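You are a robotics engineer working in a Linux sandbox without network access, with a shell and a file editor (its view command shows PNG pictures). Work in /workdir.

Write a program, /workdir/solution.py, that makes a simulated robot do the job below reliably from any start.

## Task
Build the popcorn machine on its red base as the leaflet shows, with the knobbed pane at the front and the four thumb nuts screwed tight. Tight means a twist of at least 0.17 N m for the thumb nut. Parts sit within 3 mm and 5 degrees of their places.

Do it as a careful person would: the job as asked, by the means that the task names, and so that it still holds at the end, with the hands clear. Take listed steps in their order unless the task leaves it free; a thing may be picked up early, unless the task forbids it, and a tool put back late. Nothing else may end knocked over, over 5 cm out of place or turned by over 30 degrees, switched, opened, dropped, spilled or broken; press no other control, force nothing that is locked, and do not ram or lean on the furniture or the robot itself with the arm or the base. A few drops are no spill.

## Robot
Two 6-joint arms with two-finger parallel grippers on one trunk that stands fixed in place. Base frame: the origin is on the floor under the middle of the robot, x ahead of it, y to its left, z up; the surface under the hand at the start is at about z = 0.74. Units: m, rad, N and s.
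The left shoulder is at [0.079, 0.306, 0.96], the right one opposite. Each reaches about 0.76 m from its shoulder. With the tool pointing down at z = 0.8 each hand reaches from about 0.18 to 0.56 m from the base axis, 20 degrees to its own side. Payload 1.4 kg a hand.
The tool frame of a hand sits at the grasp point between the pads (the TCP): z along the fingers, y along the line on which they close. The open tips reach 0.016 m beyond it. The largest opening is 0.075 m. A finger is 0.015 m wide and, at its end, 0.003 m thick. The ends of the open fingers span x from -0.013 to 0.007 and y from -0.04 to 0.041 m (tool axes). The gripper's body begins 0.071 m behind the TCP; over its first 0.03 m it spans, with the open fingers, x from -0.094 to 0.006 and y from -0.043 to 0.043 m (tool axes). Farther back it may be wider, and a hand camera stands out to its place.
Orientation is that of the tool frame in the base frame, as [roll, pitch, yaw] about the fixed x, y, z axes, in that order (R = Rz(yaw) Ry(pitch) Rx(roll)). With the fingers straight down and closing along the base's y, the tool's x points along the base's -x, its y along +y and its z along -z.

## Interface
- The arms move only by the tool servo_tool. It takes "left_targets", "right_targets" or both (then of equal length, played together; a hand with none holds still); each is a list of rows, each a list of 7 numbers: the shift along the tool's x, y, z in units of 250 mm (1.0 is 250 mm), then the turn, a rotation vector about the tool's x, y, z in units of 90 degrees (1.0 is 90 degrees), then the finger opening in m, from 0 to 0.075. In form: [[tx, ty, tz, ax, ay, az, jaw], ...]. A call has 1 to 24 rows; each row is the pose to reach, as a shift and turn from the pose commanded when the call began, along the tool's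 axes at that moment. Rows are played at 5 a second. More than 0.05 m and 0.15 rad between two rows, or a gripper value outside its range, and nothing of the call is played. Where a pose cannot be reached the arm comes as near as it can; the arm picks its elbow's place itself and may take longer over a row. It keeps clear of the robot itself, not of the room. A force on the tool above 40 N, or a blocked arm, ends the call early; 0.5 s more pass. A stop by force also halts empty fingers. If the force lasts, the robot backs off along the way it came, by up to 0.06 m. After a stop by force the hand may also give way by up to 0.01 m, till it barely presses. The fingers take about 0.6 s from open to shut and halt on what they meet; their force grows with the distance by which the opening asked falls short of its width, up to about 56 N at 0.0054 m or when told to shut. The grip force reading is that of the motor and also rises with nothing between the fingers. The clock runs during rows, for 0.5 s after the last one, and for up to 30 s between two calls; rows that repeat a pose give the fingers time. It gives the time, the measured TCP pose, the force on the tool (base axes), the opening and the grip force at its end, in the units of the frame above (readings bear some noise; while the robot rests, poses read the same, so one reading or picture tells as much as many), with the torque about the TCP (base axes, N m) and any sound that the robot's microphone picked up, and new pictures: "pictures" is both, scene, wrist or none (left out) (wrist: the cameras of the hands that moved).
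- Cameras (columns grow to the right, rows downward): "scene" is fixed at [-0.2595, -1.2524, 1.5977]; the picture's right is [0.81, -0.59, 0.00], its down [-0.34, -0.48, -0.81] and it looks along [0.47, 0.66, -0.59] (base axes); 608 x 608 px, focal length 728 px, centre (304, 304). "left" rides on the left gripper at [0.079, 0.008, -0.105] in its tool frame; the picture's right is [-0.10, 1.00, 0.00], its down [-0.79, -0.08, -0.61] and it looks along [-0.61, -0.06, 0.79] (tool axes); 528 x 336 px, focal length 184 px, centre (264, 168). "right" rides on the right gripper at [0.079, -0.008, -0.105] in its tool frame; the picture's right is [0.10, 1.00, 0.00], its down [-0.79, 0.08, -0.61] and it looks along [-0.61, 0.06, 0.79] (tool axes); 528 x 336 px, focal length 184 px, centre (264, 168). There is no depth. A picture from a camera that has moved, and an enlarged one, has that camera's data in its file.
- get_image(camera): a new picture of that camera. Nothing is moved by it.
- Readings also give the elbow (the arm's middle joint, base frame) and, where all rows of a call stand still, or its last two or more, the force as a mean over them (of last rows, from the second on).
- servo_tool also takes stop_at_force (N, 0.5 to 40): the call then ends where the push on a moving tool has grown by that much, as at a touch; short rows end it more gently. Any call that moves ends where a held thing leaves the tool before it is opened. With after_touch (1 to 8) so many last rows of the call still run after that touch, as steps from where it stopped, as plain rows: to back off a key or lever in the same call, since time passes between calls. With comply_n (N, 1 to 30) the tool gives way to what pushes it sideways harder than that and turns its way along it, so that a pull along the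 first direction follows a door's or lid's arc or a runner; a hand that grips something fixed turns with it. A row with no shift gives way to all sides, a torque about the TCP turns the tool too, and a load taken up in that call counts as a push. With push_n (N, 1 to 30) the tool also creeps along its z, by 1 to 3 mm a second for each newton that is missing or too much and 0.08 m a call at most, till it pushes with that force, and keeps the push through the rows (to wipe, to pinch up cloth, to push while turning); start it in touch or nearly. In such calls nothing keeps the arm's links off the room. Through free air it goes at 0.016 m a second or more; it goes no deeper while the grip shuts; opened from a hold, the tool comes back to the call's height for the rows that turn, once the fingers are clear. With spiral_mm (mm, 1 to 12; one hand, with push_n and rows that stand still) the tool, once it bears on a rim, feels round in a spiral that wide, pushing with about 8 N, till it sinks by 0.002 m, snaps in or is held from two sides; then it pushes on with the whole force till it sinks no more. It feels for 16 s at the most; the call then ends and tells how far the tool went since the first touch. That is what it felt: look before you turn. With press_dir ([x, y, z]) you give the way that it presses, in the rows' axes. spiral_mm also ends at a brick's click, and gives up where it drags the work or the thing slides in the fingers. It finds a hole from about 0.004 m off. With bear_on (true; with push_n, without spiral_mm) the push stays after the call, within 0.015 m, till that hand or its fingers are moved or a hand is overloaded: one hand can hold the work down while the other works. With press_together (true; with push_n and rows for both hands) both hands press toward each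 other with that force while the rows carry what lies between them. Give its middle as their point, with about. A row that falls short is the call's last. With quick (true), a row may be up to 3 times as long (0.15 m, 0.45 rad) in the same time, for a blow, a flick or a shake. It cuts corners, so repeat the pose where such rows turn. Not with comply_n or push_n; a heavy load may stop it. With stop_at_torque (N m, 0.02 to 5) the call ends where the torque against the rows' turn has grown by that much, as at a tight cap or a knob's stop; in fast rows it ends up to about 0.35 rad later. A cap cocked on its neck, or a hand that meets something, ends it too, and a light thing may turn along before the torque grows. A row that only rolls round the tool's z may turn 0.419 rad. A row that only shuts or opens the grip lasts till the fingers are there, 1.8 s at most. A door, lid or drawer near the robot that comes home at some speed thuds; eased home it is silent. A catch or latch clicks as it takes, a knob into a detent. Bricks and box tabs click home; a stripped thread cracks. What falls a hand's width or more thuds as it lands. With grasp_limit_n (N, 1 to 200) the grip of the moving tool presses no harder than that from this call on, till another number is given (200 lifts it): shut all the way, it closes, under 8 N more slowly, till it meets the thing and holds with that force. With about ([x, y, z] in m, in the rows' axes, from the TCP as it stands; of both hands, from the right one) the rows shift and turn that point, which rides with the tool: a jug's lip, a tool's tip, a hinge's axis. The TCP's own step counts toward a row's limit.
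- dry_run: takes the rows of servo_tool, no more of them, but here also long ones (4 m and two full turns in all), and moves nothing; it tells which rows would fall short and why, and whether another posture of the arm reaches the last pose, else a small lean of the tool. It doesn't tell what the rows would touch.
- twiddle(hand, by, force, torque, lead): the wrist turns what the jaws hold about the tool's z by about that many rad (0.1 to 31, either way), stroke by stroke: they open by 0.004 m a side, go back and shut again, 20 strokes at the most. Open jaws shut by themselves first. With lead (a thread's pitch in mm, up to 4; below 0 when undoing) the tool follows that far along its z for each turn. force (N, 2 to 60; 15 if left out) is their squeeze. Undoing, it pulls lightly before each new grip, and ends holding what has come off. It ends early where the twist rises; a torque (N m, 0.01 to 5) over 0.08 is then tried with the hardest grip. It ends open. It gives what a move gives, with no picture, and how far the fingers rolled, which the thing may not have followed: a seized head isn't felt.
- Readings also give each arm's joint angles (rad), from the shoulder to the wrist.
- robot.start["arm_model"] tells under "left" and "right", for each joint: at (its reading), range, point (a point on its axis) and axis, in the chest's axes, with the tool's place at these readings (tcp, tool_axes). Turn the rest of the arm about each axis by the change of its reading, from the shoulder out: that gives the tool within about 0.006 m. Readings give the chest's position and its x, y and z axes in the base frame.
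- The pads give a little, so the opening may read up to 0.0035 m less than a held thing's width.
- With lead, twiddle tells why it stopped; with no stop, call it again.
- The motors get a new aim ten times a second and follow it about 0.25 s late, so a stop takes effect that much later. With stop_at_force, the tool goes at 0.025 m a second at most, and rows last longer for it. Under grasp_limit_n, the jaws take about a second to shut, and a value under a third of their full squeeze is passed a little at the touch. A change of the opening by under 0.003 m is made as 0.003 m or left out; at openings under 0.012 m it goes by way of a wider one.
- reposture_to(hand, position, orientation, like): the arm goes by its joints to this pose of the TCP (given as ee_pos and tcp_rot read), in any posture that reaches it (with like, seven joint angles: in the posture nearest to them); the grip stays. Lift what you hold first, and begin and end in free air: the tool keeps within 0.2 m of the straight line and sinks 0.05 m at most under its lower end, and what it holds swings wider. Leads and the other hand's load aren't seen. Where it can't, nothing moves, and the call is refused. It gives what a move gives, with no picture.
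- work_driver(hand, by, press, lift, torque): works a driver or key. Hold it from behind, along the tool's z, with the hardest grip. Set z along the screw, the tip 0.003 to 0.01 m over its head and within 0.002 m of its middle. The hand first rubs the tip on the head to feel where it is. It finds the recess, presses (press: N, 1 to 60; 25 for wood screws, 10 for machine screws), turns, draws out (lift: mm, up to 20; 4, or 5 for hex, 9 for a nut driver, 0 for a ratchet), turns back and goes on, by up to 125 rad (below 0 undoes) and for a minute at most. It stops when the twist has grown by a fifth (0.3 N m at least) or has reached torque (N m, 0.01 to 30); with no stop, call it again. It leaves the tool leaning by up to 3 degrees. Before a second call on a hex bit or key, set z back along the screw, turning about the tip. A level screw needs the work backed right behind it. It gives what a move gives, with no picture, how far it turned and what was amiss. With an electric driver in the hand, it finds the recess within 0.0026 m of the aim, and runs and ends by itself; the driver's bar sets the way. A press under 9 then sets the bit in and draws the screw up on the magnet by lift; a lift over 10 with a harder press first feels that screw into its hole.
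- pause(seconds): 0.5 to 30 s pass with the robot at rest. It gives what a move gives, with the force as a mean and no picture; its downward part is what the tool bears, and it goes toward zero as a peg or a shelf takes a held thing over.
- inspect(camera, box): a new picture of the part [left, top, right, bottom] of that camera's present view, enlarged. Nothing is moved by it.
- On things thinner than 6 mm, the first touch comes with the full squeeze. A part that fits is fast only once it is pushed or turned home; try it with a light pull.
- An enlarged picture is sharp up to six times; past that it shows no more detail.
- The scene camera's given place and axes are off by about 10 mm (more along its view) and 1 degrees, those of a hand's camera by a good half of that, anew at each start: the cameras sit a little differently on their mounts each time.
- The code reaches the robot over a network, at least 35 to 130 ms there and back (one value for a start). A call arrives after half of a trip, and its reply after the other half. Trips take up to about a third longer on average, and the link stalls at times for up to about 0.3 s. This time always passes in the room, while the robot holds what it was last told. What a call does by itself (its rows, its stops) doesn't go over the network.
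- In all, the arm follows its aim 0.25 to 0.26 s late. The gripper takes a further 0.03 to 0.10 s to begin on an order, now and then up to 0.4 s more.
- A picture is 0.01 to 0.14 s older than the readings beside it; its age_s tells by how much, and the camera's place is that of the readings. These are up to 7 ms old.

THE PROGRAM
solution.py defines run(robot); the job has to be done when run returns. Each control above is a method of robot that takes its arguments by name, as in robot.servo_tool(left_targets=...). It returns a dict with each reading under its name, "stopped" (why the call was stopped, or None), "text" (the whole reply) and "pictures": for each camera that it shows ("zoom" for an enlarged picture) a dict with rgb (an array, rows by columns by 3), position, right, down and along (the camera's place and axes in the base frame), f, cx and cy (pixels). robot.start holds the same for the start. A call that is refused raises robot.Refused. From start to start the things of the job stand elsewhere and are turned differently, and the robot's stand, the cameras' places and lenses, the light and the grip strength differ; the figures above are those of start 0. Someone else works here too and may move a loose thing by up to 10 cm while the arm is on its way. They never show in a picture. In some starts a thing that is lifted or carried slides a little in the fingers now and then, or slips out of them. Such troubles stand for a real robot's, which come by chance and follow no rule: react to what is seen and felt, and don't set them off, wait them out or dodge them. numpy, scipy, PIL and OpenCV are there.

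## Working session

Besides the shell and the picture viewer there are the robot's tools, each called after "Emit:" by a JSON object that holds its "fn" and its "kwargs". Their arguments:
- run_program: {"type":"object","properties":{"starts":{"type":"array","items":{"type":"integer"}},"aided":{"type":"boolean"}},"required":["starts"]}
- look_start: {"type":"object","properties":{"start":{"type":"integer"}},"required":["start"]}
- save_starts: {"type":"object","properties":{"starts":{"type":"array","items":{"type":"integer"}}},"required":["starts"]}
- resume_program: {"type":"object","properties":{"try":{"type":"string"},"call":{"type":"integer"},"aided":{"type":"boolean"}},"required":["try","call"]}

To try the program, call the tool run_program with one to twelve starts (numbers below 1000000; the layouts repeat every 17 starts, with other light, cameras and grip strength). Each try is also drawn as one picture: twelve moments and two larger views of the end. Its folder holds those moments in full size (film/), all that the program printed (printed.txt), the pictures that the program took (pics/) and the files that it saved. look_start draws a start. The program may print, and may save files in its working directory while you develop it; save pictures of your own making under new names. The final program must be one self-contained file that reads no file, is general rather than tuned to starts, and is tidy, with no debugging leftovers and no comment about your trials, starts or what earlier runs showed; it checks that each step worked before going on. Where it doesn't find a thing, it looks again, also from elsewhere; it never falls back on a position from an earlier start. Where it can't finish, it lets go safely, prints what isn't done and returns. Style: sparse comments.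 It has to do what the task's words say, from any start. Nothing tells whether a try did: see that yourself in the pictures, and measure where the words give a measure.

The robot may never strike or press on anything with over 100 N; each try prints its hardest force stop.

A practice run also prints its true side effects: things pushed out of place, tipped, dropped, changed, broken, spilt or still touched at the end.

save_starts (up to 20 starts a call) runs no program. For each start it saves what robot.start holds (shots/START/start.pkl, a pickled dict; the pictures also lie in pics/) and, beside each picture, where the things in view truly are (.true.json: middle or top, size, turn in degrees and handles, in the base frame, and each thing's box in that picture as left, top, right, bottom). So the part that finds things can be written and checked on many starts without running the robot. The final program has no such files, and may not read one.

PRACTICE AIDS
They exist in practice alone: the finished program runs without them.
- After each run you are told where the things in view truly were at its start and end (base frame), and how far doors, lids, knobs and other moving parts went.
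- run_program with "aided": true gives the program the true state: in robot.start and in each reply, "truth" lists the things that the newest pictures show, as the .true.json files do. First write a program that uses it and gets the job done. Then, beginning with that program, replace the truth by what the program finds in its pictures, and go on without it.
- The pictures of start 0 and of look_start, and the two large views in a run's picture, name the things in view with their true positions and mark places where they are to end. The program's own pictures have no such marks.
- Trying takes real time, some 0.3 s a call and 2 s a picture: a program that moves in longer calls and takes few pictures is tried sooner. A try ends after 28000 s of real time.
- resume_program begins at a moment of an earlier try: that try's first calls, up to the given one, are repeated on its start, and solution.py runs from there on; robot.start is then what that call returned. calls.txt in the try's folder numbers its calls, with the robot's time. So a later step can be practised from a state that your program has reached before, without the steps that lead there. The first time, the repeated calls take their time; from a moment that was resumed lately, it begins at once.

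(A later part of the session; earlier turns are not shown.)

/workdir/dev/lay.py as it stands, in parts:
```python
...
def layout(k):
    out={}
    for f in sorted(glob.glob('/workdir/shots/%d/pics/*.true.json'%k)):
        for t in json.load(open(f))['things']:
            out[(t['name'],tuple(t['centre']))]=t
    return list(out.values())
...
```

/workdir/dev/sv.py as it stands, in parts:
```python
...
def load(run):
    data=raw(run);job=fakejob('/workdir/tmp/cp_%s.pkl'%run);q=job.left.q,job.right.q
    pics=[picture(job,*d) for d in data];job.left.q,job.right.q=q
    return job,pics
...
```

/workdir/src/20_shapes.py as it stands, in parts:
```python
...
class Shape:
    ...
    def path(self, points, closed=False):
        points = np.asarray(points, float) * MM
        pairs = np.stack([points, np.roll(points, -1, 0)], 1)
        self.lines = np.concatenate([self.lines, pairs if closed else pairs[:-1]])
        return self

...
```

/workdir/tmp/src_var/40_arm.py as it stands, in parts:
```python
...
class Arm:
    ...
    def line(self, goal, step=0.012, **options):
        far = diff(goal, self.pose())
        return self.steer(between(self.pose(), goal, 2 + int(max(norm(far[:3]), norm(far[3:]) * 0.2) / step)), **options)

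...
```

```bash
cd /workdir && cat src/70_scene.py; cat dev/w_low.py; cat dev/t90.py; cat dev/fake.py; ls runs/042_start220 | head -30
```

```text
# ---------------------------------------------------------------- learning the scene

def viewpoints(arm, target, distance, heading, pitch, roll):
    """Tool poses from which the camera sees the target beside the fingers."""
    R = tool(np.zeros(3), heading, pitch, roll)[..., :3, :3]
    return pose(target - R @ (-np.sin(0.3), 0, np.cos(0.3)) * distance[:, None] - R @ arm.mount[:3, 3], R)


def bearing(arm, point):
    return np.arctan2(*(point - shoulder(arm.side))[1::-1])


class Scene(World):
    """Calibrates the arms and finds the parts."""

    def add(self, name, T):
        thing = Thing(name, KINDS[name].shape, T)
        thing.kind = KINDS[name]
        self.things.append(thing)
        return thing

    def named(self, name):
        return [thing for thing in self.things if thing.name == name]

    def rest(self, arm):
        q = inverse(tool(shoulder(arm.side) + (0.12, 0.2 * arm.side, 0.1), 1.03 * arm.side, 0.5), arm.side)[0]
        if norm(q - arm.q) > 0.1:
            self.travel(arm, q)

    def sweep(self, arm, shift=0.0):
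        """Pictures of the table from above, on this arm's side."""
        pictures, (width, height) = [], arm.view_size()
        if arm.jaw < OPEN and not arm.held:
            arm.grip(OPEN)
        for heading in np.array((-0.15, -0.9) if arm is self.left else (-0.7, -0.1, 0.55)) + shift:
            for r, z, pitch in ((0.26, 1.0, 0.05), (0.32, 1.1, 0.45)):
                p = shoulder(arm.side) * (1, 1, 0) + turn(2, heading) @ (r, 0, z)
                T = tool(p + np.arange(0, 0.12, 0.02)[:, None] * Z, heading, pitch + np.arange(6) * 0.12)
                q, room = inverse(T, arm.side)
                usable = np.flatnonzero((room > 0.03) & (self.clearance(arm, q, OPEN) > 0.025))
                if len(usable):
                    self.travel(arm, q[usable[0]])
                    pictures += [arm.photo([left * width, 0, (left + 0.5) * width, height / 2]) for left in (0.04, 0.46)]
        return pictures

    def finger_pictures(self, arm):
        width, height = arm.view_size()
        pictures = []
        for jaw in (0, OPEN):
            arm.grip(jaw, 7)
            pictures.append(arm.photo([0.3 * width, 0.3 * height, 0.7 * width, 0.7 * height]))
        return pictures

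    def circle_round(self, arm, T, count=10):
        """Pictures of the base from postures that differ as much as they can."""
        draw, target = self.random.uniform, T[:3, 3]
        q, room = arm.joints(viewpoints(arm, target, draw(0.24, 0.42, 3000), bearing(arm, target) + draw(-1.3, 1.3, 3000),
                                        draw(-0.2, 0.9, 3000), draw(-2, 2, 3000)))
        q = q[room > 0.15][:300]
        q = q[self.clearance(arm, q, OPEN) > 0.03]
        chosen, pictures = list(q[:1]), []
        while 0 < len(chosen) < count:
            chosen.append(q[norm((q[:, None] - chosen) * (3, 1, 1, 1, 1.3, 0.7), axis=2).min(1).argmax()])
        while chosen:
            try:
                self.travel(arm, chosen.pop(int(norm(arm.q - chosen, axis=1).argmin())))
                pictures.append(arm.close_up(target + grid((-0.12, 0.12), (-0.12, 0.12), (-0.02, 0.02)).T))
            except Trouble:
                continue
        self.rest(arm)
        return pictures

    def calibrate(self, T, mounts):
        """Work out both arms' errors from views of the base; gives the base's pose and those views."""
        arms, shape = [self.left, self.right], KINDS['base'].shape
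        pictures = [picture for arm in arms for picture in self.circle_round(arm, T)]
        for spread, reach in ((spread_of(20, 40), 100), (spread_of(4, 10), 30), (spread_of(3, 10), 15)):
            sightings = []
            for picture in pictures:
                picture.place()
                seen, score, information, _ = fit([(shape, picture, hand_screen(picture))], T, spread, reach)
                if score > 0.5:
                    sightings.append((picture, seen, information))
            if len(sightings) < 6:
                raise Trouble('the base was not seen often enough')
            T, misfits = solve_arms(arms, mounts, sightings, T, self.table)
        if min(sum(p.arm is arm and m < 6 for (p, _, _), m in zip(sightings, misfits)) for arm in arms) < 7:
            raise Trouble('the views of the base disagree')
        return T, pictures

    def facing(self, T, pictures):
        """The base's pose, turned so that the label is at its front."""
        redness = []
        for way in (1, -1):
            points, scores = apply(T, grid((-70, -40, 30, 75), [-83.5 * way], (-10, -36)).T * MM), [0.5]
            for picture in pictures:
                picture.place()
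                if unit(picture.T[:3, 3] - points.mean(0)) @ T[:3, 1] * way < -0.15:
                    seen = picture.shows(points, hand_screen(picture))
                    scores += list(colour_scores(picture, picture.project(points)[None])[0, seen, 0])
            redness.append(np.mean(scores))
        return T @ upright((0, 0, 0), PI * (redness[0] > redness[1]))

    def learn(self):
        arms, mounts = (self.left, self.right), {}
        self.things = [Thing('unseen', Shape().block(700, 1800, 0, 190), pose((0.6, 0, self.table)))]
        for arm in arms:
            self.rest(arm)
        for attempt in range(3):
            pictures = []
            for arm in arms:
                own = self.sweep(arm, 0.15 * attempt * (-1) ** attempt)
                arm.grey, pictures = table_grey(own, self.table), pictures + own
                mount, score = find_mount(self.finger_pictures(arm))
                if score > 0.6:
                    arm.mount = mounts[arm] = mount
                self.rest(arm)
            unseen, self.things = self.things, []
            try:
                score, T = Survey(self, [p for p in pictures if p.arm is self.right]).find(KINDS['base'], ROUGH)
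                self.things = unseen
                if not score:
                    raise Trouble('the base was not found')
                T, views = self.calibrate(T, mounts)
                self.table, self.things = T[2, 3] - BASE_TOP, []
                self.base = self.add('base', self.facing(T, pictures + views))
                self.take_stock(Survey(self, pictures))
                return
            except Trouble as trouble:
                print('Looking again:', trouble)
                self.things = unseen
        raise Trouble('not all parts were found')

    def take_stock(self, survey):
        for name, rack, level, slots in RACKS:
            whole = Shape(rack.period).add(rack)
            for kind, at in slots:
                whole.add(KINDS[kind].shape, pose(np.array(at) * MM))
            rough = survey.find(Kind(whole, level / MM, 0, (None, None)))[1]
            starts = rough @ pose(grid((-15, -7.5, 0, 7.5, 15), (-7.5, 0, 7.5), [0]).T * MM)
            score, T = max((survey.judge(whole, start) for start in starts), key=lambda r: r[0])
            if score < 0.2:
                raise Trouble('the %s was not found' % name)
            self.things.append(Thing(name, rack, T))
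            for kind, at in slots:
                self.add(kind, T @ pose(np.array(at) * MM))
        missing = self.stock(survey, ('roof', 'pan', 'lid', 'pot', 'heater', 'cup', 'stirrer', 'nut', 'nut', 'nut', 'nut'), 0.42)
        self.fence_leaflet(survey)
        missing = self.stock(survey, missing, 0.2)
        if missing:
            raise Trouble('the %s was not found' % missing[0])
        parts = [thing for thing in self.things if thing.kind and thing.name != 'cup']
        self.table_edge = min(apply(part.pose(), part.shape.hull)[:, 0].min() for part in parts) - 0.01

    def stock(self, survey, names, bar):
        """Add the parts that show at least this clearly; gives the names of the others."""
        missing = []
        for name in names:
            score, T = survey.find(KINDS[name])
            log('stock', name, round(score, 2), T[:3, 3] * 1000)
            if score > bar:
                self.add(name, T)
            else:
                missing.append(name)
        return missing

    def fence_leaflet(self, survey):
        """The leaflet on its stand shows as a large, pale, printed patch at the back."""
        layers, cells = survey.map(0.008), np.dstack([survey.cells, np.full(survey.cells.shape[:2], self.table + 0.015)])
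        pale = (layers[..., 2 + COLOURS.index('cream')] > 0.7) & (cells[..., 0] > 0.55)
        pale &= np.min([thing.distance(cells) for thing in self.things], 0) > 0.025
        pale = cv2.morphologyEx(cv2.morphologyEx(np.uint8(pale), cv2.MORPH_OPEN, np.ones((3, 3))), cv2.MORPH_CLOSE, np.ones((9, 9)))
        count, labels, stats, _ = cv2.connectedComponentsWithStats(pale)
        patches = [labels == k for k in range(1, count) if stats[k, cv2.CC_STAT_AREA] * CELL ** 2 > 0.012 and stats[k, cv2.CC_STAT_WIDTH] * CELL > 0.25]
        for patch in sorted(patches, key=lambda patch: -norm(layers[patch, :2], axis=1).sum()):
            edge = patch.argmax(0)[patch.any(0)]
            T = upright(self.table * Z, np.arctan(np.median(edge[:-40] - edge[40:]) / 40).clip(-0.4, 0.4))
            points = apply(inv(T), cells[patch])
            front, (right, left) = np.percentile(points[:, 0], 2), np.percentile(points[:, 1], (1, 99))
            shape = Shape()
            for k in range(4):
                shape.block(200, (left - right) / MM, 0, 70 + 60 * k, (100 + 25 * k, 0))
            for back in np.arange(0, 0.06, 0.01):
                fence = Thing('leaflet', shape, T @ pose((front + back, (left + right) / 2, 0)))
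                log('leaflet', fence.pose()[:3, 3] * 1000, round(yaw_of(T), 2), round(norm(layers[patch, :2], axis=1).sum()))
                if min(fence.distance(thing.points()).min() for thing in self.things) > 0:
                    return self.things.append(fence)

START=int(os.getcwd().split('start')[-1])
def check(job,robot,tag):
    try:
        tr=scene(robot,'after_%s'%tag)
        b=[t for t in tr if 'machine base' in t['name']]
        if not b: return
        B=upright(np.array(b[0]['centre']),np.radians(b[0]['yaw']))
        log('TRUTH',tag,[(TN.get(t['name'],t['name']),(apply(inv(B),np.array(t['centre']))*1000+(0,-3,2)).round().tolist(),t.get('tilt')) for t in tr if t is not b[0] and norm(np.array(t['centre'][:2])-B[:2,3])<.13 and t['centre'][2]>.79])
    except Exception: log(traceback.format_exc())
def clock(robot): return 'wall %.0f cpu %.0f sim %.0f'%(time.time()-T0,time.process_time(),robot.last['time'])
SETS={};DROP={};NOW=[0];_pick=Job.pick
def pick(s,arm,thing,*a):
    _pick(s,arm,thing,*a)
    mode=DROP.pop((START,NOW[0]),0)
    if mode:
        here=thing.pose();near=min((t for t in s.things if t is not thing and t.carrier is None and t.name in('stirrer','lid','roof','nut','heater')),key=lambda t:norm((t.pose()-here)[:2,3]),default=thing)
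        rng=np.random.default_rng(START+NOW[0])
        for k in range(300):
            way=turn(2,rng.uniform(-PI,PI))@X*rng.uniform(.03,.09)+Z*rng.uniform(0,.02)
            if mode==2 and k<200 and near is not thing: way=(near.pose()-here)[:3,3]*(1,1,0)+turn(2,rng.uniform(-PI,PI))@X*rng.uniform(.035,.06)+Z*rng.uniform(0,.02)
            T=pose(way)@arm.pose();q,room=arm.joints(np.array([T,up(.08)@T]))
            if room.min()>.05 and here[0,3]+way[0]>s.table_edge+.05 and s.clearance(arm,q[0],thing.kind.opening,load=(thing,thing.local))[0]>.012: break
        else: q=None
        if q is not None: s.travel(arm,q[0])
        log('TEST DROP',thing.name,mode,k,near.name,thing.pose()[:3,3]*1000);arm.grip(thing.kind.opening+.01);arm.line(up(.08)@arm.pose());thing.local=inv(arm.pose())@pose(turn(2,rng.uniform(-PI,PI))@X*.04-.08*Z)@thing.pose()
        log('TEST FELL',[(t['name'],np.array(t['centre'])*1000,t.get('tilt')) for t in scene(arm.robot,'fell_%d'%Spy.n) if TN.get(t['name'],t['name'])==thing.name]);arm.grip(0,6)
Job.pick=pick
TIPS={}
def tip(job,name,times,pitches='0.9,1.0,1.1',height='0.02'):
    import textwrap
    src=open(__file__ if '__file__' in globals() else '/workdir/solution.py').read();i=src.index('    def turn_over');src=src[i:src.index('    def plan_relay',i)]
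    ns=dict(globals());exec(textwrap.dedent(src).replace('np.arccos(ends[:, 2, 2])','np.arccos(-ends[:, 2, 2])').replace('-0.66, -0.6, -0.4, 0.6, 0.76, 0.82',pitches).replace('self.table + 0.004','self.table + '+height),ns)
    th=min((t for t in job.named(name) if not t.fitted),key=lambda t:norm(t.pose()[:3,3]-(.35,-.1,.74)))
    for _ in range(times):
        try: log('TEST TIP');job.doubt=0;ns['turn_over'](job,th);log('TEST TRUE',[(t['name'],np.array(t['centre'])*1000,t.get('tilt')) for t in scene(job.left.robot,'tipped_%d'%Spy.n) if TN.get(t['name'],t['name'])==name]);job.doubt=.2;job.refind(th);log('TEST TIPPED',th.pose()[2,2].round(2))
        except Trouble as t: log('TEST TIP failed',t);job.withdraw()
def body(job,robot):
    log('START',time.strftime('%X'));job.learn();save(job,'learn')
    if START in CUPS:
        tip(job,'cup',1,'1.5,1.6,1.7','0.05');cup=job.named('cup')[0]
        def right_it():
            if cup.lies(): job.turn_over(cup);raise Lost(cup)
        try: job.persist(right_it);log('TEST UPRIGHT',cup.pose()[2,2],clock(robot));scene(robot,'upright')
        except Trouble as t: log('GAVE UP cup',t);job.withdraw()
    for k,step in enumerate(job.steps()):
        NOW[0]=k;log('STEP',k,step[:1],clock(robot))
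        if (START,k) in TIPS: tip(job,step[0],1)
        try: job.step(*step)
        except Trouble as t: log('GAVE UP',k,t);job.withdraw();break
        save(job,'%d'%k);check(job,robot,k)
        if k==3: break
    job.withdraw();log('END',clock(robot))
run=guarded(None,body)
LIMIT=30;CUPS=(214,215,216,217)
DROP={(212,1):1,(212,3):2,(219,1):2,(219,3):2,(220,1):2,(220,3):2,(211,1):2,(211,3):2,(214,1):2,(215,3):2}
TIPS={(s,k) for s in(205,216,217,218,221,222) for k in(1,3)}
src=open('/workdir/dev/sim.py').read();exec(src[:src.index("arg=sys.argv[1]")])
V[0]=1
for run,name,at in(('040_start205','heater',(471,-368)),('040_start212','heater',(342,-369)),('040_start211','lid',(578,-551))):
    cp=sorted(glob.glob('/workdir/runs/%s/cp_trouble_*'%run));job=next(j for j in map(fakejob,cp) if not j.named(name)[0].fitted and norm(j.named(name)[0].pose()[:2,3]*1000-at)<15 and not j.named(name)[0].dropped)
    job.__class__=Test;m=Mock(job);job.mates=[];job.doubt=.4;th=job.named(name)[0]
    print(run,[t.name for t in job.touching(th)]);job.refind(th)
    P=job.perches(th);tilt=np.degrees(np.arccos(P[:,2,2]));h=P[:,2,3]-job.table
    k=np.argmin(apply(P,th.kind.level*Z/2)[:,2]+(tilt<5));th.put(P[k]);print('perch',tilt[k],h[k]*1000,[ (a.name,np.isfinite(job.take_costs(a,th)).sum(),job.take_costs(a,th).min()) for a in(job.left,job.right)])
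    V[0]=0;job.step(name,(0,0,-.8 if name=='heater' else 64.5),0,55 if name=='heater' else 4);V[0]=1;print('ok')
exec(open('/workdir/dev/load.py').read())
import time,types
def log(*a): pass
def fakejob(path='/workdir/runs/013_start7/cp_learn.pkl',cls=None):
    n,things,arms,rest,start=pickle.load(open(path,'rb'));robot=types.SimpleNamespace(start=start);job=(cls or Job)(robot);vars(job).update(rest)
    for d in things:
        t=Thing(d['name'],None,None);vars(t).update(d);job.things.append(t)
        if d['shape'] is None: t.kind=KINDS[t.name];t.shape=t.kind.shape
        else: t.kind=None;t.shape=Shape();vars(t.shape).update(d['shape'])
    def deref(c): return c and(getattr(job,c[1]) if c[0]=='arm' else job.things[c[1]])
    for t in job.things: t.carrier=deref(t.carrier)
    for k,d in arms.items(): a=getattr(job,k);vars(a).update(d);a.held=deref(a.held)
    job.base=job.named('base')[0];return job
from lay import layout
NAMES={'popcorn machine base':'base','steel pan':'pan','heater ring':'heater','popping pot':'pot','brass stirrer':'stirrer','popping pot lid':'lid','corner post':'post','serving pane':'knobbed pane','machine roof':'roof','popcorn sign':'sign','kernel cup':'cup','thumb nut':'nut'}
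def fakeworld(k):
    job=fakejob();job.things=[];job.table=.74
    for a in(job.left,job.right): a.offset=a.offset*0;a.shift=np.zeros(3)
    for t in layout(k):
        n=NAMES.get(t['name'],t['name']);c=t['centre'];yaw=np.radians(t['yaw'])
        if n=='sign':
            R=upright((c[0],c[1],.74),yaw)
            for (name,rack,_,slots),T in zip(RACKS,(R,upright((c[0]+.1,c[1]+.155,.74),yaw))):
                job.things.append(Thing(name,rack,T))
                for kind,at in slots: job.add(kind,T@pose(np.array(at)*MM))
            job.table_edge=c[0]-.138
        elif n in KINDS and 'pane' not in n and n!='post': job.add(n,upright((c[0],c[1],.74+KINDS[n].floor+.002*(n=='roof')),yaw))
    job.base=job.named('base')[0];return job
def loadfit(run,k):
    f=sorted(glob.glob('/workdir/runs/%s*/fits/*_%s.pkl'%(run,k)))[0];d=pickle.load(open(f,'rb'));name,T,prior,score,pics=d[:5];views=[]
    shape=KINDS[name[:-2]].shape if name[:-2] in KINDS else KINDS['base'].shape
    for rgb,fo,c,PT,tl,jaw,grey,sc in pics:
        p=Picture.__new__(Picture);p.rgb,p.f,p.centre,p.T,p.tool,p.jaw=rgb,fo,c,PT,tl,jaw;p.size=np.array(rgb.shape[1::-1]);p.smooth=cv2.GaussianBlur(rgb.astype(np.float32),(0,0),.7);p.arm=types.SimpleNamespace(grey=grey)
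        scr=[]
        for so,op,ST,g in sc:
            s=Shape();s.solids,s.opaque=so,op;scr.append((s,ST,g))
        views.append((shape,p,scr))
    return name,T,prior,score,views
after_0.jpg
after_1.jpg
after_2.jpg
calls.txt
cp_0.pkl
cp_1.pkl
cp_2.pkl
cp_learn.pkl
cp_trouble_0182.pkl
cp_trouble_0459.pkl
cp_trouble_0501.pkl
cp_trouble_0538.pkl
cp_trouble_0571.pkl
cp_trouble_0582.pkl
cp_trouble_0599.pkl
cp_trouble_0631.pkl
cp_trouble_0672.pkl
cp_trouble_0711.pkl
cp_trouble_0752.pkl
cp_trouble_0781.pkl
cp_trouble_0895.pkl
fell_179.jpg
fell_456.jpg
film
film.png
fits
log.txt
lost_186.png
lost_193.png
lost_463.png
```

```bash
cd /workdir && grep -n "turn over\|TROUBLE\|locate\|TEST" runs/042_start220/log.txt | cut -c1-220 | head -70; grep -n "class Lost" -A8 src/*.py; cat src/64_kinds.py; cat dev/t91.py
```

```text
56:[176] TEST DROP heater 2 0 lid [ 452.1 -185.3  802.5]
57:[180] TEST FELL [('heater ring', array([ 483., -173.,  755.]), 10)]
59:[182] TROUBLE the heater is not where it was persist>install>fetch>pick>grip>send>send:755
64:[197] locate heater [(np.float64(0.47), array([24.7, 42.9,  1.1])), (np.float64(0.22), array([30.2, 43.6, 25.4]))]
66:[200] locate heater [(np.float64(0.42), array([-5.3,  3.1,  3.6])), (np.float64(0.26), array([11.3, 45.5, 23.9]))]
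69:[204] locate lid [(np.float64(0.63), array([-3.7, -4.2, -0.8]))]
73:[208] locate heater [(np.float64(0.45), array([ 1.3,  1.1, -1.9])), (np.float64(0.25), array([ 0.5, 45.3, 18.5]))]
249:[453] TEST DROP stirrer 2 0 lid [ 337.8 -660.   780.2]
250:[457] TEST FELL [('brass stirrer', array([ 384., -689.,  763.]), 112)]
252:[459] TROUBLE the stirrer is not where it was persist>install>fetch>pick>grip>send>send:755
257:[474] locate stirrer [(np.float64(0.09), array([16.8,  2.7,  0.2])), (np.float64(0.47), array([ 4.9,  7.7, 21.3]))]
259:[477] locate stirrer [(np.float64(0.1), array([ -1.7,  -7.2, -21.3])), (np.float64(0.47), array([ 0.3,  1.2, -1.4])), (np.float64(0.49), array([ 0.4,  0.9, -1.8]))]
260:[477] turn over right 12.65 112.0 75.0 10.0 47.0 [503.1 -72.7 761.7]
267:[501] TROUBLE the stirrer is not where it was persist>install>fetch:1690
272:[514] locate stirrer [(np.float64(0.15), array([33.5,  0.1, -0.1])), (np.float64(0.42), array([21.4, -1.2, 21.6]))]
274:[517] locate stirrer [(np.float64(0.07), array([ 10.5,   2.8, -21.3])), (np.float64(0.54), array([ 0.1,  1. , -2. ])), (np.float64(0.54), array([ 0.1,  1. , -2. ]))]
275:[517] turn over right 14.29 114.0 87.0 20.0 47.0 [485.8 -87.3 762.6]
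282:[538] TROUBLE the stirrer is not where it was persist>install>fetch:1690
287:[551] locate stirrer [(np.float64(0.15), array([13.2,  5.2,  0.1])), (np.float64(0.35), array([ 3.6, -0.1, 21. ]))]
289:[554] locate stirrer [(np.float64(0.1), array([  6.5,   1.2, -21.1])), (np.float64(0.5), array([-0.2, -0.5, -2.3])), (np.float64(0.5), array([-0. , -0.5, -2.5]))]
290:[554] turn over right 12.78 114.0 77.0 10.0 47.0 [504.7 -76.8 763. ]
299:[571] TROUBLE the right arm is held back persist>install>fetch>turn_over>relay>set_down>reach:801
300:[573] turn over right 16.84 78.0 104.0 73.0 47.0 [ 490.2 -107.2  764.1]
303:[582] TROUBLE the stirrer is not where it was persist>install>fetch:1690
309:[598] locate stirrer [(np.float64(0.12), array([  1.7,  11.7, -16.1])), (np.float64(0.45), array([-2.2,  4.1,  1.4])), (np.float64(0.49), array([-1.2,  3.9, -0.9]))]
311:[599] TROUBLE the stirrer is not where it was persist>install>fetch>turn_over:1790
315:[610] locate stirrer [(np.float64(0.07), array([  5.5,   8.7, -16.1])), (np.float64(0.48), array([-2.6,  0.2,  3.4])), (np.float64(0.48), array([-2. ,  1.2,  2.2]))]
316:[610] turn over right 12.67 113.0 76.0 10.0 47.0 [444.4 -88.9 764.4]
323:[631] TROUBLE the stirrer is not where it was persist>install>fetch:1690
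328:[646] locate stirrer [(np.float64(0.13), array([15.7,  8. , -0.1])), (np.float64(0.4), array([ 3.2,  2.7, 21.4]))]
330:[649] locate stirrer [(np.float64(0.07), array([ 12.4,  11.8, -21.3])), (np.float64(0.55), array([-0.4,  4.5, -2.6])), (np.float64(0.52), array([-0.4,  4.7, -2.8]))]
331:[649] turn over right 11.14 112.0 65.0 0.0 47.0 [ 519.3 -120.1  761.1]
338:[672] TROUBLE the stirrer is not where it was persist>install>fetch:1690
343:[687] locate stirrer [(np.float64(0.12), array([24.1,  6.3,  0.4])), (np.float64(0.36), array([12.5,  5. , 21.2]))]
345:[690] locate stirrer [(np.float64(0.05), array([  9.3,   4.5, -21.1])), (np.float64(0.36), array([ 1.2,  0.7, -1.8])), (np.float64(0.33), array([ 1.3,  0.8, -1.9]))]
346:[690] turn over right 14.28 113.0 87.0 20.0 47.0 [495.4 -87.3 764. ]
353:[711] TROUBLE the stirrer is not where it was persist>install>fetch:1690
358:[727] locate stirrer [(np.float64(0.1), array([21.4, 32.1,  0.2])), (np.float64(0.34), array([13.6, 15.4, 20.9]))]
360:[730] locate stirrer [(np.float64(0.12), array([  5.9,  11. , -21. ])), (np.float64(0.21), array([0.9, 2.6, 0.4])), (np.float64(0.46), array([ 2. ,  2.7, -2.3]))]
361:[730] turn over right 13.43 113.0 76.0 10.0 47.0 [449.8 -86.4 763.4]
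368:[752] TROUBLE the stirrer is not where it was persist>install>fetch:1690
373:[767] locate stirrer [(np.float64(0.16), array([15.2,  5.1, -0.1])), (np.float64(0.45), array([ 5.7,  4.8, 21.6]))]
375:[770] locate stirrer [(np.float64(0.1), array([  8.1,  10.8, -21.9])), (np.float64(0.52), array([ 1.5,  2. , -2.7])), (np.float64(0.52), array([ 1.5,  1.9, -2.7]))]
376:[770] turn over right 11.45 113.0 66.0 0.0 47.0 [496.2 -80.4 762.8]
381:[781] TROUBLE the stirrer is not where it was persist>install>fetch>turn_over>relay>pick>pick>reach>line>steer>send>send:755
387:[796] locate stirrer [(np.float64(0.02), array([-147.9,  264.9,  -18.1])), (np.float64(0.05), array([-117. ,  301. ,    3.2])), (np.float64(0.0), array([7.2, 6.6, 0.2]))]
388:[840] locate stirrer [(np.float64(0.12), array([206.4, 460.1, -18.3])), (np.float64(0.12), array([200.2, 473.4,   3.3])), (np.float64(0.0), array([7.2, 6.6, 0.2]))]
390:[843] locate stirrer [(np.float64(0.0), array([-79.9,   7.9,   0.1])), (np.float64(0.0), array([-75.8,  -5.3,  21.4]))]
391:[845] locate stirrer [(np.float64(0.0), array([215.6, 474.8, -18.3])), (np.float64(0.18), array([215.1, 486.3,   3.2])), (np.float64(0.0), array([7.2, 6.6, 0.2]))]
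393:[848] locate stirrer [(np.float64(0.0), array([ 189.4, -294.4,  -21. ])), (np.float64(0.0), array([ 181. , -290. ,    1.1])), (np.float64(0.0), array([ 0.3, -4.9,  0.1]))]
394:[894] locate stirrer [(np.float64(0.01), array([ -83.9, -546.1,  -14.4])), (np.float64(0.03), array([157.4, 441.9,   2.9])), (np.float64(0.0), array([7.2, 6.6, 0.2]))]
396:[895] TROUBLE the stirrer was not found again persist>refind>search:2402
src/10_geometry.py:27:class Lost(Trouble):
src/10_geometry.py-28-    """A thing is not where it was thought to be."""
src/10_geometry.py-29-
src/10_geometry.py-30-    def __init__(self, thing):
src/10_geometry.py-31-        super().__init__('the %s is not where it was' % thing.name)
src/10_geometry.py-32-        self.thing = thing
src/10_geometry.py-33-
src/10_geometry.py-34-
src/10_geometry.py-35-# ---------------------------------------------------------------- poses
# ---------------------------------------------------------------- the parts and where to grip them

def degrees(first, last, step):
    return np.radians(np.arange(first, last + 1e-6, step))


def astride(top, heading, tilt):
    """Tool poses at the top of a round thing, drawn back as they lean so that the pads stay on it."""
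    return tool(top - turn(2, heading) @ X * 0.013 * (tilt[:, None] - 0.2).clip(0), heading, tilt)


def round_grips(z, tilts):
    heading, tilt = grid(degrees(0, 345, 15), tilts)
    return astride(z * MM * Z, heading, tilt), 0.3 * abs(tilt - 0.15)


def flat_grips(points, tilts, headings=(0, PI)):
    index, heading, tilt = grid(range(len(points)), headings, tilts)
    points = np.array(points, float)[index.astype(int)]
    return tool(points[:, :3] * MM, heading, tilt), points[:, 3] + 0.3 * abs(tilt - 0.1)


def wall_grips(radius, z, angles, tilts, cost=0.0):
    poses, costs = flat_grips([(0, radius, z, cost)], tilts)
    return (upright((0, 0, 0), angles)[:, None] @ poses).reshape(-1, 4, 4), np.tile(costs, len(angles))


def joined(*families):
    return tuple(np.concatenate(column) for column in zip(*families))


def toppled(shape, tilt):
    """The pose of a shape that has tipped by this angle and rests over the origin."""
    hull = shape.hull @ turn(0, tilt).T
    return pose(-np.r_[(hull.min(0) + hull.max(0))[:2] / 2, hull[:, 2].min()], turn(0, tilt))


class Kind:
    """A shape, its level that shows best from above, grips with their costs and the width they close on, and how it may fall."""

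    def __init__(self, shape, level, width, grips, floor=0.0, squeeze=200, falls=()):
        self.shape, self.level, self.width, self.floor = shape, level * MM, width * MM, floor * MM
        self.falls = [toppled(shape, np.radians(tilt)) for tilt in falls]
        self.grips, self.costs = grips
        self.opening, self.least = min(self.width + 0.018, OPEN), max(self.width - 0.0065, 0.0008)
        self.squeeze, self.passable = squeeze, level > 60 and width < 5


def plate_grips(a, z, lower):
    """Grips on the top edge of an upright plate, and on its sides at these heights."""
    top = [(x, 0, z, abs(x) / 250) for x in np.linspace(12 - a / 2, a / 2 - 12, 7)]
    sides = [flat_grips([(x, 0, low, 0.4) for low in lower], degrees(45, 105, 15), [heading])
             for x, heading in ((10 - a / 2, 0), (a / 2 - 10, PI))]
    return joined(flat_grips(top, degrees(-30, 70, 10)), *sides)


def pane_kind(a, knob=False):
    return Kind(pane_shape(a, knob), 129, 3, plate_grips(a, 119, (70, 95, 115)))


def socket_grips():
    walls = [([(i * 94.1, j * 65, -8, 0) for i, j in CORNERS], (-PI / 2, PI / 2)), ([(i * 80, j * 79.1, -8, 0) for i, j in CORNERS], (0, PI))]
    poses, costs = joined(*(flat_grips(points, degrees(14, 34, 10), headings) for points, headings in walls))
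    return poses @ pose((-0.0005, 0, -0.016)), costs


def post_grips():
    """Grips across a standing post, and shallow ones for a post that lies on the table."""
    headings = degrees(0, 270, 90)
    shallow, costs = joined(flat_grips([(0, 0, z, 1.5) for z in (60, 80, 100, 120, 140)], degrees(40, 100, 10), headings),
                            flat_grips([(0, 0, z, 2.5) for z in (15, 35)], degrees(70, 130, 15), headings))
    return joined(flat_grips([(0, 0, z, abs(z - 130) / 500) for z in (70, 100, 130, 150)], degrees(-30, 100, 10), headings),
                  (shallow @ pose(-0.0095 * Z), costs))


TILTS = degrees(-20, 50, 10)
KINDS = {
    'base': Kind(base_shape(), 50, 7.8, socket_grips(), floor=50),
    'pan': Kind(pan_shape(), 20, 3, joined(wall_grips(47.5, 22, np.array([0, PI]), TILTS),
                                           wall_grips(62.5, 22, np.array([1, 3]) * PI / 2, TILTS, 0.2))),
    'heater': Kind(heater_shape(), 22, 51, round_grips(20, TILTS), falls=[90]),
    'pot': Kind(pot_shape(), 48, 4, wall_grips(42.5, 48, degrees(0, 345, 15), TILTS)),
    'stirrer': Kind(stirrer_shape(), 8, 18, round_grips(29, TILTS), falls=[113]),
    'lid': Kind(lid_shape(), 7, 21, round_grips(31, TILTS)),
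    'post': Kind(post_shape(), 157, 20, post_grips(), falls=[90]),
    'narrow pane': pane_kind(118),
    'wide pane': pane_kind(148),
    'knobbed pane': pane_kind(148, True),
    'roof': Kind(roof_shape(), 8, 16, flat_grips([(x, -10, 27, abs(x) / 100) for x in (-20, 0, 20)], TILTS)),
    'nut': Kind(nut_shape(), 14, 24.6, round_grips(19.5, TILTS), falls=[90, 180]),
    'cup': Kind(cup_shape(), 42, 40, round_grips(44, TILTS), squeeze=12, falls=[67, 107, 180]),
    'sign': Kind(sign_shape(), 62, 4, plate_grips(110, 56, [48])),
}
RACKS = (
    ('pane rack', pane_rack(), 0.134, [('sign', (0, 0, 13)), ('knobbed pane', (0, 50, 5)), ('narrow pane', (0, 100, 5)),
                                       ('narrow pane', (0, 150, 5)), ('wide pane', (0, 200, 5))]),
    ('post rack', post_rack(), 0.163, [('post', (0, y, 6)) for y in (-90, -30, 30, 90)]),
)


exec(open('/workdir/dev/replay.py').read())
def log(*a):
    if a[0]=='locate': print('    ',[(float(s),d.round().tolist()) for s,d in a[2]])
    if a[0]=='turn over': print('    ',*a)
def setup(s,cp):
    run='041_start%d'%s;job=fakejob('/workdir/runs/%s/cp_trouble_%04d.pkl'%(run,cp));film=Film(run)
    calls=[int(l.split()[0]) for l in open('/workdir/runs/%s/calls.txt'%run) if 'inspect' in l]
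    def pic(n,side):
        film.i=calls.index(n);arm=getattr(job,side);q=arm.q;arm.gap=arm.jaw=OPEN;p=film.photo(arm);arm.q=q;return p
    for a in(job.left,job.right): a.q=inverse(tool(shoulder(a.side)+(.12,.2*a.side,.1),1.03*a.side,.5),a.side)[0]
    return job,pic
if __name__=='__main__':
  ims=[]
  for s,cp,name,true,sets in((212,317,'stirrer',(373,-276),[[(321,'right'),(328,'left')],[(335,'right')]]),(219,188,'heater',(364,-392),[[(192,'right'),(199,'left')],[(206,'right')]]),(220,193,'heater',(489,-185),[[(197,'right'),(204,'left')],[(215,'right')]])):
    job,pic=setup(s,cp);th=job.named(name)[0];th.put(upright((true[0]*MM-.005,true[1]*MM-.004,job.table),0))
    for ps in sets:
        P=[pic(*p) for p in ps];t0=time.time();score,T=Survey(job,P).locate(th);print(s,ps,'%.2f'%score,T[2,2].round(2),'%.1fs'%(time.time()-t0))
        ims.append(draw((th.shape,P[0],[]),T)[::-1,::-1,::-1])
    th.put(T);job.relay=lambda *a:None
    for job.doubt in(.2,.4,.8):
        try: job.turn_over(th)
        except Lost: print('    no plan')
  cv2.imwrite('/workdir/tmp/x.png',np.vstack([np.hstack(ims[0::2]),np.hstack(ims[1::2])]))
```

```bash
cd /workdir && for d in runs/042_start*; do echo == $d; grep "turn over\|TEST TIP\|TEST TRUE\|TEST DROP\|TEST FELL\|GAVE\|UPRIGHT\|STEP" $d/log.txt | grep -v "^$" | cut -c1-110 | sed 's/array//' ; done | head -210; grep -n "def stirrer_shape" -A10 src/20_shapes.py; grep -n "^def tool" -A6 src/10_geometry.py
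```

```text
== runs/042_start205
[121] STEP 0 ('pan',) wall 321 cpu 46 sim 137
[164] STEP 1 ('heater',) wall 401 cpu 54 sim 226
[164] TEST TIP
[164] turn over right 15.56 0.0 85.0 28.0 57.0 [ 303.4 -701.5  783.4]
[185] TEST TRUE [('heater ring', ([ 302., -688.,  766.]), 90)]
[203] TEST TIPPED 0.02
[203] turn over right 4.79 89.0 20.0 35.0 34.0 [ 270.6 -696.6  751.2]
[358] STEP 2 ('pot',) wall 703 cpu 102 sim 514
[403] STEP 3 ('stirrer',) wall 780 cpu 115 sim 577
[403] TEST TIP
[403] turn over right 14.94 0.0 91.0 28.0 63.0 [ 317.7 -653.7  792.9]
[424] TEST TRUE [('brass stirrer', ([ 312., -622.,  763.]), 112)]
[442] TEST TIPPED -0.39
[442] turn over right 5.75 113.0 31.0 44.0 38.0 [ 287.4 -483.8  754.5]
== runs/042_start211
[121] STEP 0 ('pan',) wall 318 cpu 47 sim 135
[163] STEP 1 ('heater',) wall 392 cpu 54 sim 220
[176] TEST DROP heater 2 0 lid [ 475.1 -344.   780.9]
[180] TEST FELL [('heater ring', ([ 470., -327.,  756.]), 13)]
[249] STEP 2 ('pot',) wall 574 cpu 81 sim 354
[291] STEP 3 ('stirrer',) wall 636 cpu 87 sim 406
[304] TEST DROP stirrer 2 0 lid [ 448.8 -354.4  797.1]
[308] TEST FELL [('brass stirrer', ([ 394., -264.,  751.]), 113)]
[378] turn over right 6.34 113.0 32.0 44.0 38.0 [ 344.8 -602.3  757.1]
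== runs/042_start212
[120] STEP 0 ('pan',) wall 310 cpu 47 sim 148
[159] STEP 1 ('heater',) wall 385 cpu 53 sim 232
[171] TEST DROP heater 1 0 stirrer [ 324.5 -360.9  791.8]
[175] TEST FELL [('heater ring', ([ 342., -369.,  757.]), 13)]
[236] STEP 2 ('pot',) wall 519 cpu 73 sim 338
[281] STEP 3 ('stirrer',) wall 585 cpu 79 sim 395
[310] TEST DROP stirrer 2 1 lid [ 481.3 -410.4  784.4]
[314] TEST FELL [('brass stirrer', ([ 491., -425.,  762.]), 11)]
== runs/042_start214
[121] TEST TIP
[121] TEST TIP failed the cup is not where it was
[121] TEST UPRIGHT 0.9999998722016119 wall 326 cpu 48 sim 144
[122] STEP 0 ('pan',) wall 340 cpu 48 sim 144
[165] STEP 1 ('heater',) wall 406 cpu 54 sim 235
[179] TEST DROP heater 2 0 lid [ 404.2 -311.1  781.3]
[183] TEST FELL [('heater ring', ([ 404., -292.,  756.]), 11)]
[251] STEP 2 ('pot',) wall 567 cpu 77 sim 370
[292] STEP 3 ('stirrer',) wall 632 cpu 83 sim 426
== runs/042_start215
[120] TEST TIP
[120] TEST TIP failed the cup is not where it was
[120] TEST UPRIGHT 0.9999999051974438 wall 321 cpu 50 sim 135
[121] STEP 0 ('pan',) wall 334 cpu 50 sim 135
[163] STEP 1 ('heater',) wall 397 cpu 56 sim 222
[204] STEP 2 ('pot',) wall 481 cpu 66 sim 279
[249] STEP 3 ('stirrer',) wall 553 cpu 73 sim 336
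[263] TEST DROP stirrer 2 0 lid [ 482.8 -335.7  785.3]
[267] TEST FELL [('brass stirrer', ([ 483., -245.,  763.]), 112)]
[301] GAVE UP 3 the stirrer could not be brought within reach
== runs/042_start216
[122] TEST TIP
[122] TEST TIP failed the cup is not where it was
[122] TEST UPRIGHT 0.9999999347754209 wall 326 cpu 50 sim 139
[123] STEP 0 ('pan',) wall 338 cpu 50 sim 139
[192] STEP 1 ('heater',) wall 433 cpu 60 sim 261
[192] TEST TIP
[192] turn over right 15.84 0.0 85.0 28.0 57.0 [ 377.3 -608.5  783.3]
[215] TEST TRUE [('heater ring', ([ 374., -579.,  766.]), 90)]
[287] TEST TIPPED 0.01
[287] turn over right 4.88 89.0 23.0 44.0 23.0 [ 331.  -587.8  751.9]
[447] STEP 2 ('pot',) wall 810 cpu 122 sim 631
[488] STEP 3 ('stirrer',) wall 861 cpu 128 sim 685
[488] TEST TIP
[488] turn over right 14.81 0.0 91.0 28.0 63.0 [ 392.7 -719.6  794.6]
[509] TEST TRUE [('brass stirrer', ([ 381., -671.,  751.]), 113)]
[527] TEST TIPPED -0.38
[527] turn over right 5.85 112.0 31.0 44.0 38.0 [ 344.4 -681.7  753.2]
== runs/042_start217
[122] TEST TIP
[122] TEST TIP failed the cup is not where it was
[122] TEST UPRIGHT 0.999999774597188 wall 328 cpu 48 sim 150
[123] STEP 0 ('pan',) wall 340 cpu 48 sim 150
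[165] STEP 1 ('heater',) wall 407 cpu 55 sim 239
[165] TEST TIP
[165] turn over right 15.62 0.0 85.0 28.0 57.0 [ 291.6 -689.4  783.3]
[186] TEST TRUE [('heater ring', ([ 286., -665.,  765.]), 90)]
[204] TEST TIPPED 0.01
[204] turn over right 4.84 89.0 11.0 40.0 38.0 [ 259.4 -667.6  747.4]
[328] STEP 2 ('pot',) wall 673 cpu 93 sim 492
[369] STEP 3 ('stirrer',) wall 742 cpu 100 sim 548
[369] TEST TIP
[369] turn over right 14.76 0.0 91.0 28.0 63.0 [ 309.  -707.4  793.5]
[389] TEST TRUE [('brass stirrer', ([ 278., -683.,  763.]), 112)]
[407] TEST TIPPED -0.4
[407] turn over right 5.65 113.0 32.0 44.0 38.0 [ 260.5 -387.3  753. ]
== runs/042_start218
[122] STEP 0 ('pan',) wall 333 cpu 48 sim 143
[177] STEP 1 ('heater',) wall 424 cpu 57 sim 237
[177] TEST TIP
[177] turn over right 15.72 0.0 85.0 28.0 57.0 [ 304.7 -711.6  783.2]
[198] TEST TRUE [('heater ring', ([ 298., -700.,  766.]), 90)]
[329] TEST TIPPED -0.03
[329] turn over left 6.33 92.0 25.0 20.0 47.0 [289.1 144.5 752.8]
[409] turn over right 4.85 89.0 20.0 35.0 34.0 [ 266.9 -678.6  750.7]
[489] STEP 2 ('pot',) wall 916 cpu 158 sim 708
[529] STEP 3 ('stirrer',) wall 969 cpu 164 sim 760
[529] TEST TIP
[529] turn over right 14.9 0.0 91.0 28.0 63.0 [ 342.3 -725.4  794.4]
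[552] TEST TRUE [('brass stirrer', ([ 335., -710.,  751.]), 113)]
[570] TEST TIPPED -0.42
[570] turn over right 6.04 115.0 33.0 44.0 38.0 [ 263.6 -579.4  753.9]
== runs/042_start219
[123] STEP 0 ('pan',) wall 331 cpu 47 sim 146
[170] STEP 1 ('heater',) wall 416 cpu 54 sim 233
[182] TEST DROP heater 2 0 lid [ 390.1 -404.6  798.8]
[186] TEST FELL []
[244] STEP 2 ('pot',) wall 557 cpu 75 sim 351
[286] STEP 3 ('stirrer',) wall 619 cpu 81 sim 405
[297] TEST DROP stirrer 2 0 nut [280.5 -10.4 780.8]
[301] TEST FELL [('brass stirrer', ([305., -13., 757.]), 0)]
== runs/042_start220
[123] STEP 0 ('pan',) wall 323 cpu 45 sim 146
[165] STEP 1 ('heater',) wall 400 cpu 51 sim 232
[176] TEST DROP heater 2 0 lid [ 452.1 -185.3  802.5]
[180] TEST FELL [('heater ring', ([ 483., -173.,  755.]), 10)]
[384] STEP 2 ('pot',) wall 814 cpu 101 sim 570
[441] STEP 3 ('stirrer',) wall 879 cpu 109 sim 639
[453] TEST DROP stirrer 2 0 lid [ 337.8 -660.   780.2]
[457] TEST FELL [('brass stirrer', ([ 384., -689.,  763.]), 112)]
[477] turn over right 12.65 112.0 75.0 10.0 47.0 [503.1 -72.7 761.7]
[517] turn over right 14.29 114.0 87.0 20.0 47.0 [485.8 -87.3 762.6]
[554] turn over right 12.78 114.0 77.0 10.0 47.0 [504.7 -76.8 763. ]
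[573] turn over right 16.84 78.0 104.0 73.0 47.0 [ 490.2 -107.2  764.1]
[610] turn over right 12.67 113.0 76.0 10.0 47.0 [444.4 -88.9 764.4]
[649] turn over right 11.14 112.0 65.0 0.0 47.0 [ 519.3 -120.1  761.1]
[690] turn over right 14.28 113.0 87.0 20.0 47.0 [495.4 -87.3 764. ]
[730] turn over right 13.43 113.0 76.0 10.0 47.0 [449.8 -86.4 763.4]
[770] turn over right 11.45 113.0 66.0 0.0 47.0 [496.2 -80.4 762.8]
[895] GAVE UP 3 the stirrer was not found again
== runs/042_start221
[122] STEP 0 ('pan',) wall 315 cpu 46 sim 142
[164] STEP 1 ('heater',) wall 385 cpu 51 sim 228
[164] TEST TIP
[164] turn over right 15.72 0.0 85.0 28.0 57.0 [ 246.3 -690.7  783.5]
[187] TEST TRUE [('heater ring', ([ 251., -674.,  766.]), 90)]
[211] TEST TIPPED 0.03
[211] turn over right 7.3 88.0 41.0 nan 47.0 [ 251.6 -660.4  759. ]
[230] turn over right 4.88 90.0 16.0 40.0 34.0 [ 229.1 -666.7  749.3]
[349] STEP 2 ('pot',) wall 687 cpu 97 sim 500
[415] STEP 3 ('stirrer',) wall 779 cpu 107 sim 585
[415] TEST TIP
[415] turn over right 15.08 0.0 91.0 28.0 63.0 [ 217.9 -727.2  794.8]
[436] TEST TRUE [('brass stirrer', ([ 231., -694.,  763.]), 112)]
[454] TEST TIPPED -0.4
[454] turn over right 7.04 113.0 39.0 28.0 47.0 [ 247.  -650.1  756.3]
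== runs/042_start222
[121] STEP 0 ('pan',) wall 321 cpu 47 sim 136
[162] STEP 1 ('heater',) wall 395 cpu 53 sim 220
[162] TEST TIP
[162] turn over right 15.59 0.0 85.0 28.0 57.0 [ 306.8 -705.4  783.8]
[184] TEST TRUE [('heater ring', ([ 306., -686.,  766.]), 90)]
[202] TEST TIPPED 0.02
[202] turn over right 4.8 89.0 22.0 44.0 23.0 [ 277.3 -476.1  752.4]
[278] STEP 2 ('pot',) wall 596 cpu 77 sim 387
[319] STEP 3 ('stirrer',) wall 661 cpu 84 sim 438
[319] TEST TIP
[319] turn over right 14.96 0.0 91.0 28.0 63.0 [ 283.2 -618.2  791.7]
[339] TEST TRUE [('brass stirrer', ([ 297., -593.,  763.]), 112)]
[357] TEST TIPPED -0.39
[357] turn over right 5.9 113.0 32.0 44.0 38.0 [ 268.9 -537.5  754.4]
143:def stirrer_shape(d=18, h=34, bore=9):
144-    shape = Shape(2 * PI / 3).cone(d, 0, d, h).ring(d, h).ring(bore, h).paint('gold', circle(13.5, h, 6))
145-    blade = Shape().box(27, 3, 0, 8, (22.5, 0)).paint('gold', grid((15, 23, 31), [0], [8]).T)
146-    for k in range(3):
147-        shape.add(blade, upright((0, 0, 0), PI / 2 + k * 2 * PI / 3))
148-    return shape.paint('gold', circle(d, 18, 6))
149-
150-
151-def lid_shape(d=92, rim=7, knob=21.5, neck=14, h=31):
152-    shape = Shape().ring(d, rim).drum(d, rim - 2, d, rim).drum(d, rim, knob, neck).cone(knob, neck, knob, h - 2).ring(knob, neck).ring(18, h)
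153-    return shape.paint('black', circle(9, h, 6)).paint('black', circle(knob, 22, 6)).paint('steel', circle(70, rim + 3))
116:def tool(p, heading=0.0, pitch=0.0, roll=0.0):
117-    """Tool pose: fingers down, then pitched towards the heading and rolled."""
118-    return pose(p, turn(2, heading) @ turn(1, PI - np.asarray(pitch)) @ turn(2, roll))
119-
120-
121-# ---------------------------------------------------------------- kinematics
122-
```

```bash
cd /workdir && cat dev/lay.py; cat > tmp/ext.py <<'E'
import sys;sys.path.insert(0,'/workdir/dev')
from lay import layout
import numpy as np
for k in range(17):
    L=layout(k)
    if k==0: print([t['name'] for t in L])
    ys=sorted((t['centre'][1]-max(t['size'][:2])/2,t['name'],round(t['centre'][0],2)) for t in L)[:2]
    print(k,[(round(y,3),n,x) for y,n,x in ys], 'xmin',round(min(t['centre'][0]-min(t['size'][:2])/2 for t in L),3), [ (t['name'],np.round(t['centre'],2).tolist(),t['size']) for t in L if 'table' in t['name'] or 'leaflet' in t['name']])
E
python tmp/ext.py
```

```text
import json,glob,numpy as np
def layout(k):
    out={}
    for f in sorted(glob.glob('/workdir/shots/%d/pics/*.true.json'%k)):
        for t in json.load(open(f))['things']:
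            out[(t['name'],tuple(t['centre']))]=t
    return list(out.values())
if __name__=='__main__':
    import cv2
    from util import mont
    ims=[]
    for k in range(17):
        im=np.full((400,400,3),255,np.uint8);s=300
        def P(x,y): return (int(160-y*s),int(330-x*s))
        for t in layout(k):
            c=t['centre'];a=np.radians(t['yaw']);R=np.array([[np.cos(a),-np.sin(a)],[np.sin(a),np.cos(a)]])
            pts=[P(*(c[:2]+R@[i*t['size'][0]/2,j*t['size'][1]/2])) for i,j in((1,1),(-1,1),(-1,-1),(1,-1))]
            n=t['name']
            if any(w in n for w in('pot','ring','cup','stirrer')): cv2.circle(im,P(*c[:2]),int(t['size'][0]/2*s),(0,0,255),1)
            else: cv2.polylines(im,[np.array(pts)],True,(255,0,0) if 'base' in n else (0,0,0),1)
            if 'pane' not in n and 'post' not in n: cv2.putText(im,n.split()[-1][:4],(P(*c[:2])[0]-12,P(*c[:2])[1]+3),0,0.35,(0,120,0))
        for y in(.3,-.3): cv2.circle(im,P(.06,y),3,(0,0,0),-1)
        cv2.circle(im,P(.06,-.3),int(.41*s),(200,200,200),1)
        cv2.putText(im,str(k),(5,95),0,0.6,(255,0,0))
        ims.append(im[80:320,20:])
    mont(ims,4,'a')
['popcorn machine base', 'steel pan', 'heater ring', 'popping pot', 'brass stirrer', 'popping pot lid', 'corner post', 'corner post', 'corner post', 'corner post', 'wide pane', 'narrow pane', 'narrow pane', 'serving pane', 'machine roof', 'popcorn sign']
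0 [(-0.742, 'steel pan', 0.29), (-0.711, 'machine roof', 0.49)] xmin 0.242 []
1 [(-0.591, 'machine roof', 0.55), (-0.585, 'steel pan', 0.34)] xmin 0.271 []
2 [(-0.743, 'machine roof', 0.49), (-0.655, 'steel pan', 0.29)] xmin 0.228 []
3 [(-0.673, 'steel pan', 0.28), (-0.648, 'machine roof', 0.5)] xmin 0.207 []
4 [(-0.693, 'steel pan', 0.32), (-0.679, 'machine roof', 0.51)] xmin 0.274 []
5 [(-0.619, 'machine roof', 0.56), (-0.555, 'steel pan', 0.34)] xmin 0.257 []
6 [(-0.659, 'machine roof', 0.55), (-0.603, 'steel pan', 0.32)] xmin 0.266 []
7 [(-0.688, 'machine roof', 0.62), (-0.656, 'steel pan', 0.38)] xmin 0.325 []
8 [(-0.706, 'machine roof', 0.52), (-0.615, 'steel pan', 0.32)] xmin 0.267 []
9 [(-0.643, 'machine roof', 0.56), (-0.607, 'steel pan', 0.33)] xmin 0.258 []
10 [(-0.673, 'machine roof', 0.58), (-0.645, 'steel pan', 0.34)] xmin 0.27 []
11 [(-0.649, 'machine roof', 0.58), (-0.593, 'steel pan', 0.38)] xmin 0.331 []
12 [(-0.687, 'machine roof', 0.6), (-0.611, 'steel pan', 0.39)] xmin 0.32 []
13 [(-0.626, 'machine roof', 0.54), (-0.563, 'steel pan', 0.31)] xmin 0.263 []
14 [(-0.701, 'steel pan', 0.33), (-0.688, 'machine roof', 0.54)] xmin 0.283 []
15 [(-0.717, 'machine roof', 0.51), (-0.7, 'steel pan', 0.31)] xmin 0.263 []
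16 [(-0.582, 'machine roof', 0.54), (-0.542, 'steel pan', 0.33)] xmin 0.279 []
```

```bash
cd /workdir && cat > tmp/top.py <<'E'
import sys,pickle;sys.path.insert(0,'/workdir/dev')
from lay import layout
import numpy as np,cv2
ims=[]
for k in range(17):
    s=pickle.load(open('/workdir/shots/%d/start.pkl'%k,'rb'));p=s['pictures']['scene']
    xs=np.arange(.9,.0,-.004);ys=np.arange(-.2,-1.2,-.004)
    P=np.stack([*np.meshgrid(xs,ys,indexing='ij'),np.full((len(xs),len(ys)),.74)],-1)-p['position']
    z=P@np.array(p['along']);u=P@np.array(p['right'])/z*p['f']+p['cx'];v=P@np.array(p['down'])/z*p['f']+p['cy']
    im=cv2.remap(np.array(p['rgb'])[...,::-1].copy(),np.float32(u),np.float32(v),cv2.INTER_LINEAR)
    for y in(-.6,-.7,-.8): cv2.line(im,(int((-.2-y)/.004),0),(int((-.2-y)/.004),300),(0,255,0) if y==-.7 else (255,0,0),1)
    cv2.line(im,(0,175),(250,175),(0,255,255),1)
    cv2.putText(im,str(k),(5,20),0,.6,(0,0,255),2);ims.append(im)
ims+=[0*ims[0]]
cv2.imwrite('/workdir/tmp/x.png',np.vstack([np.hstack(ims[i:i+6]) for i in(0,6,12)]))
E
python tmp/top.py
```

```text
(no output)
```

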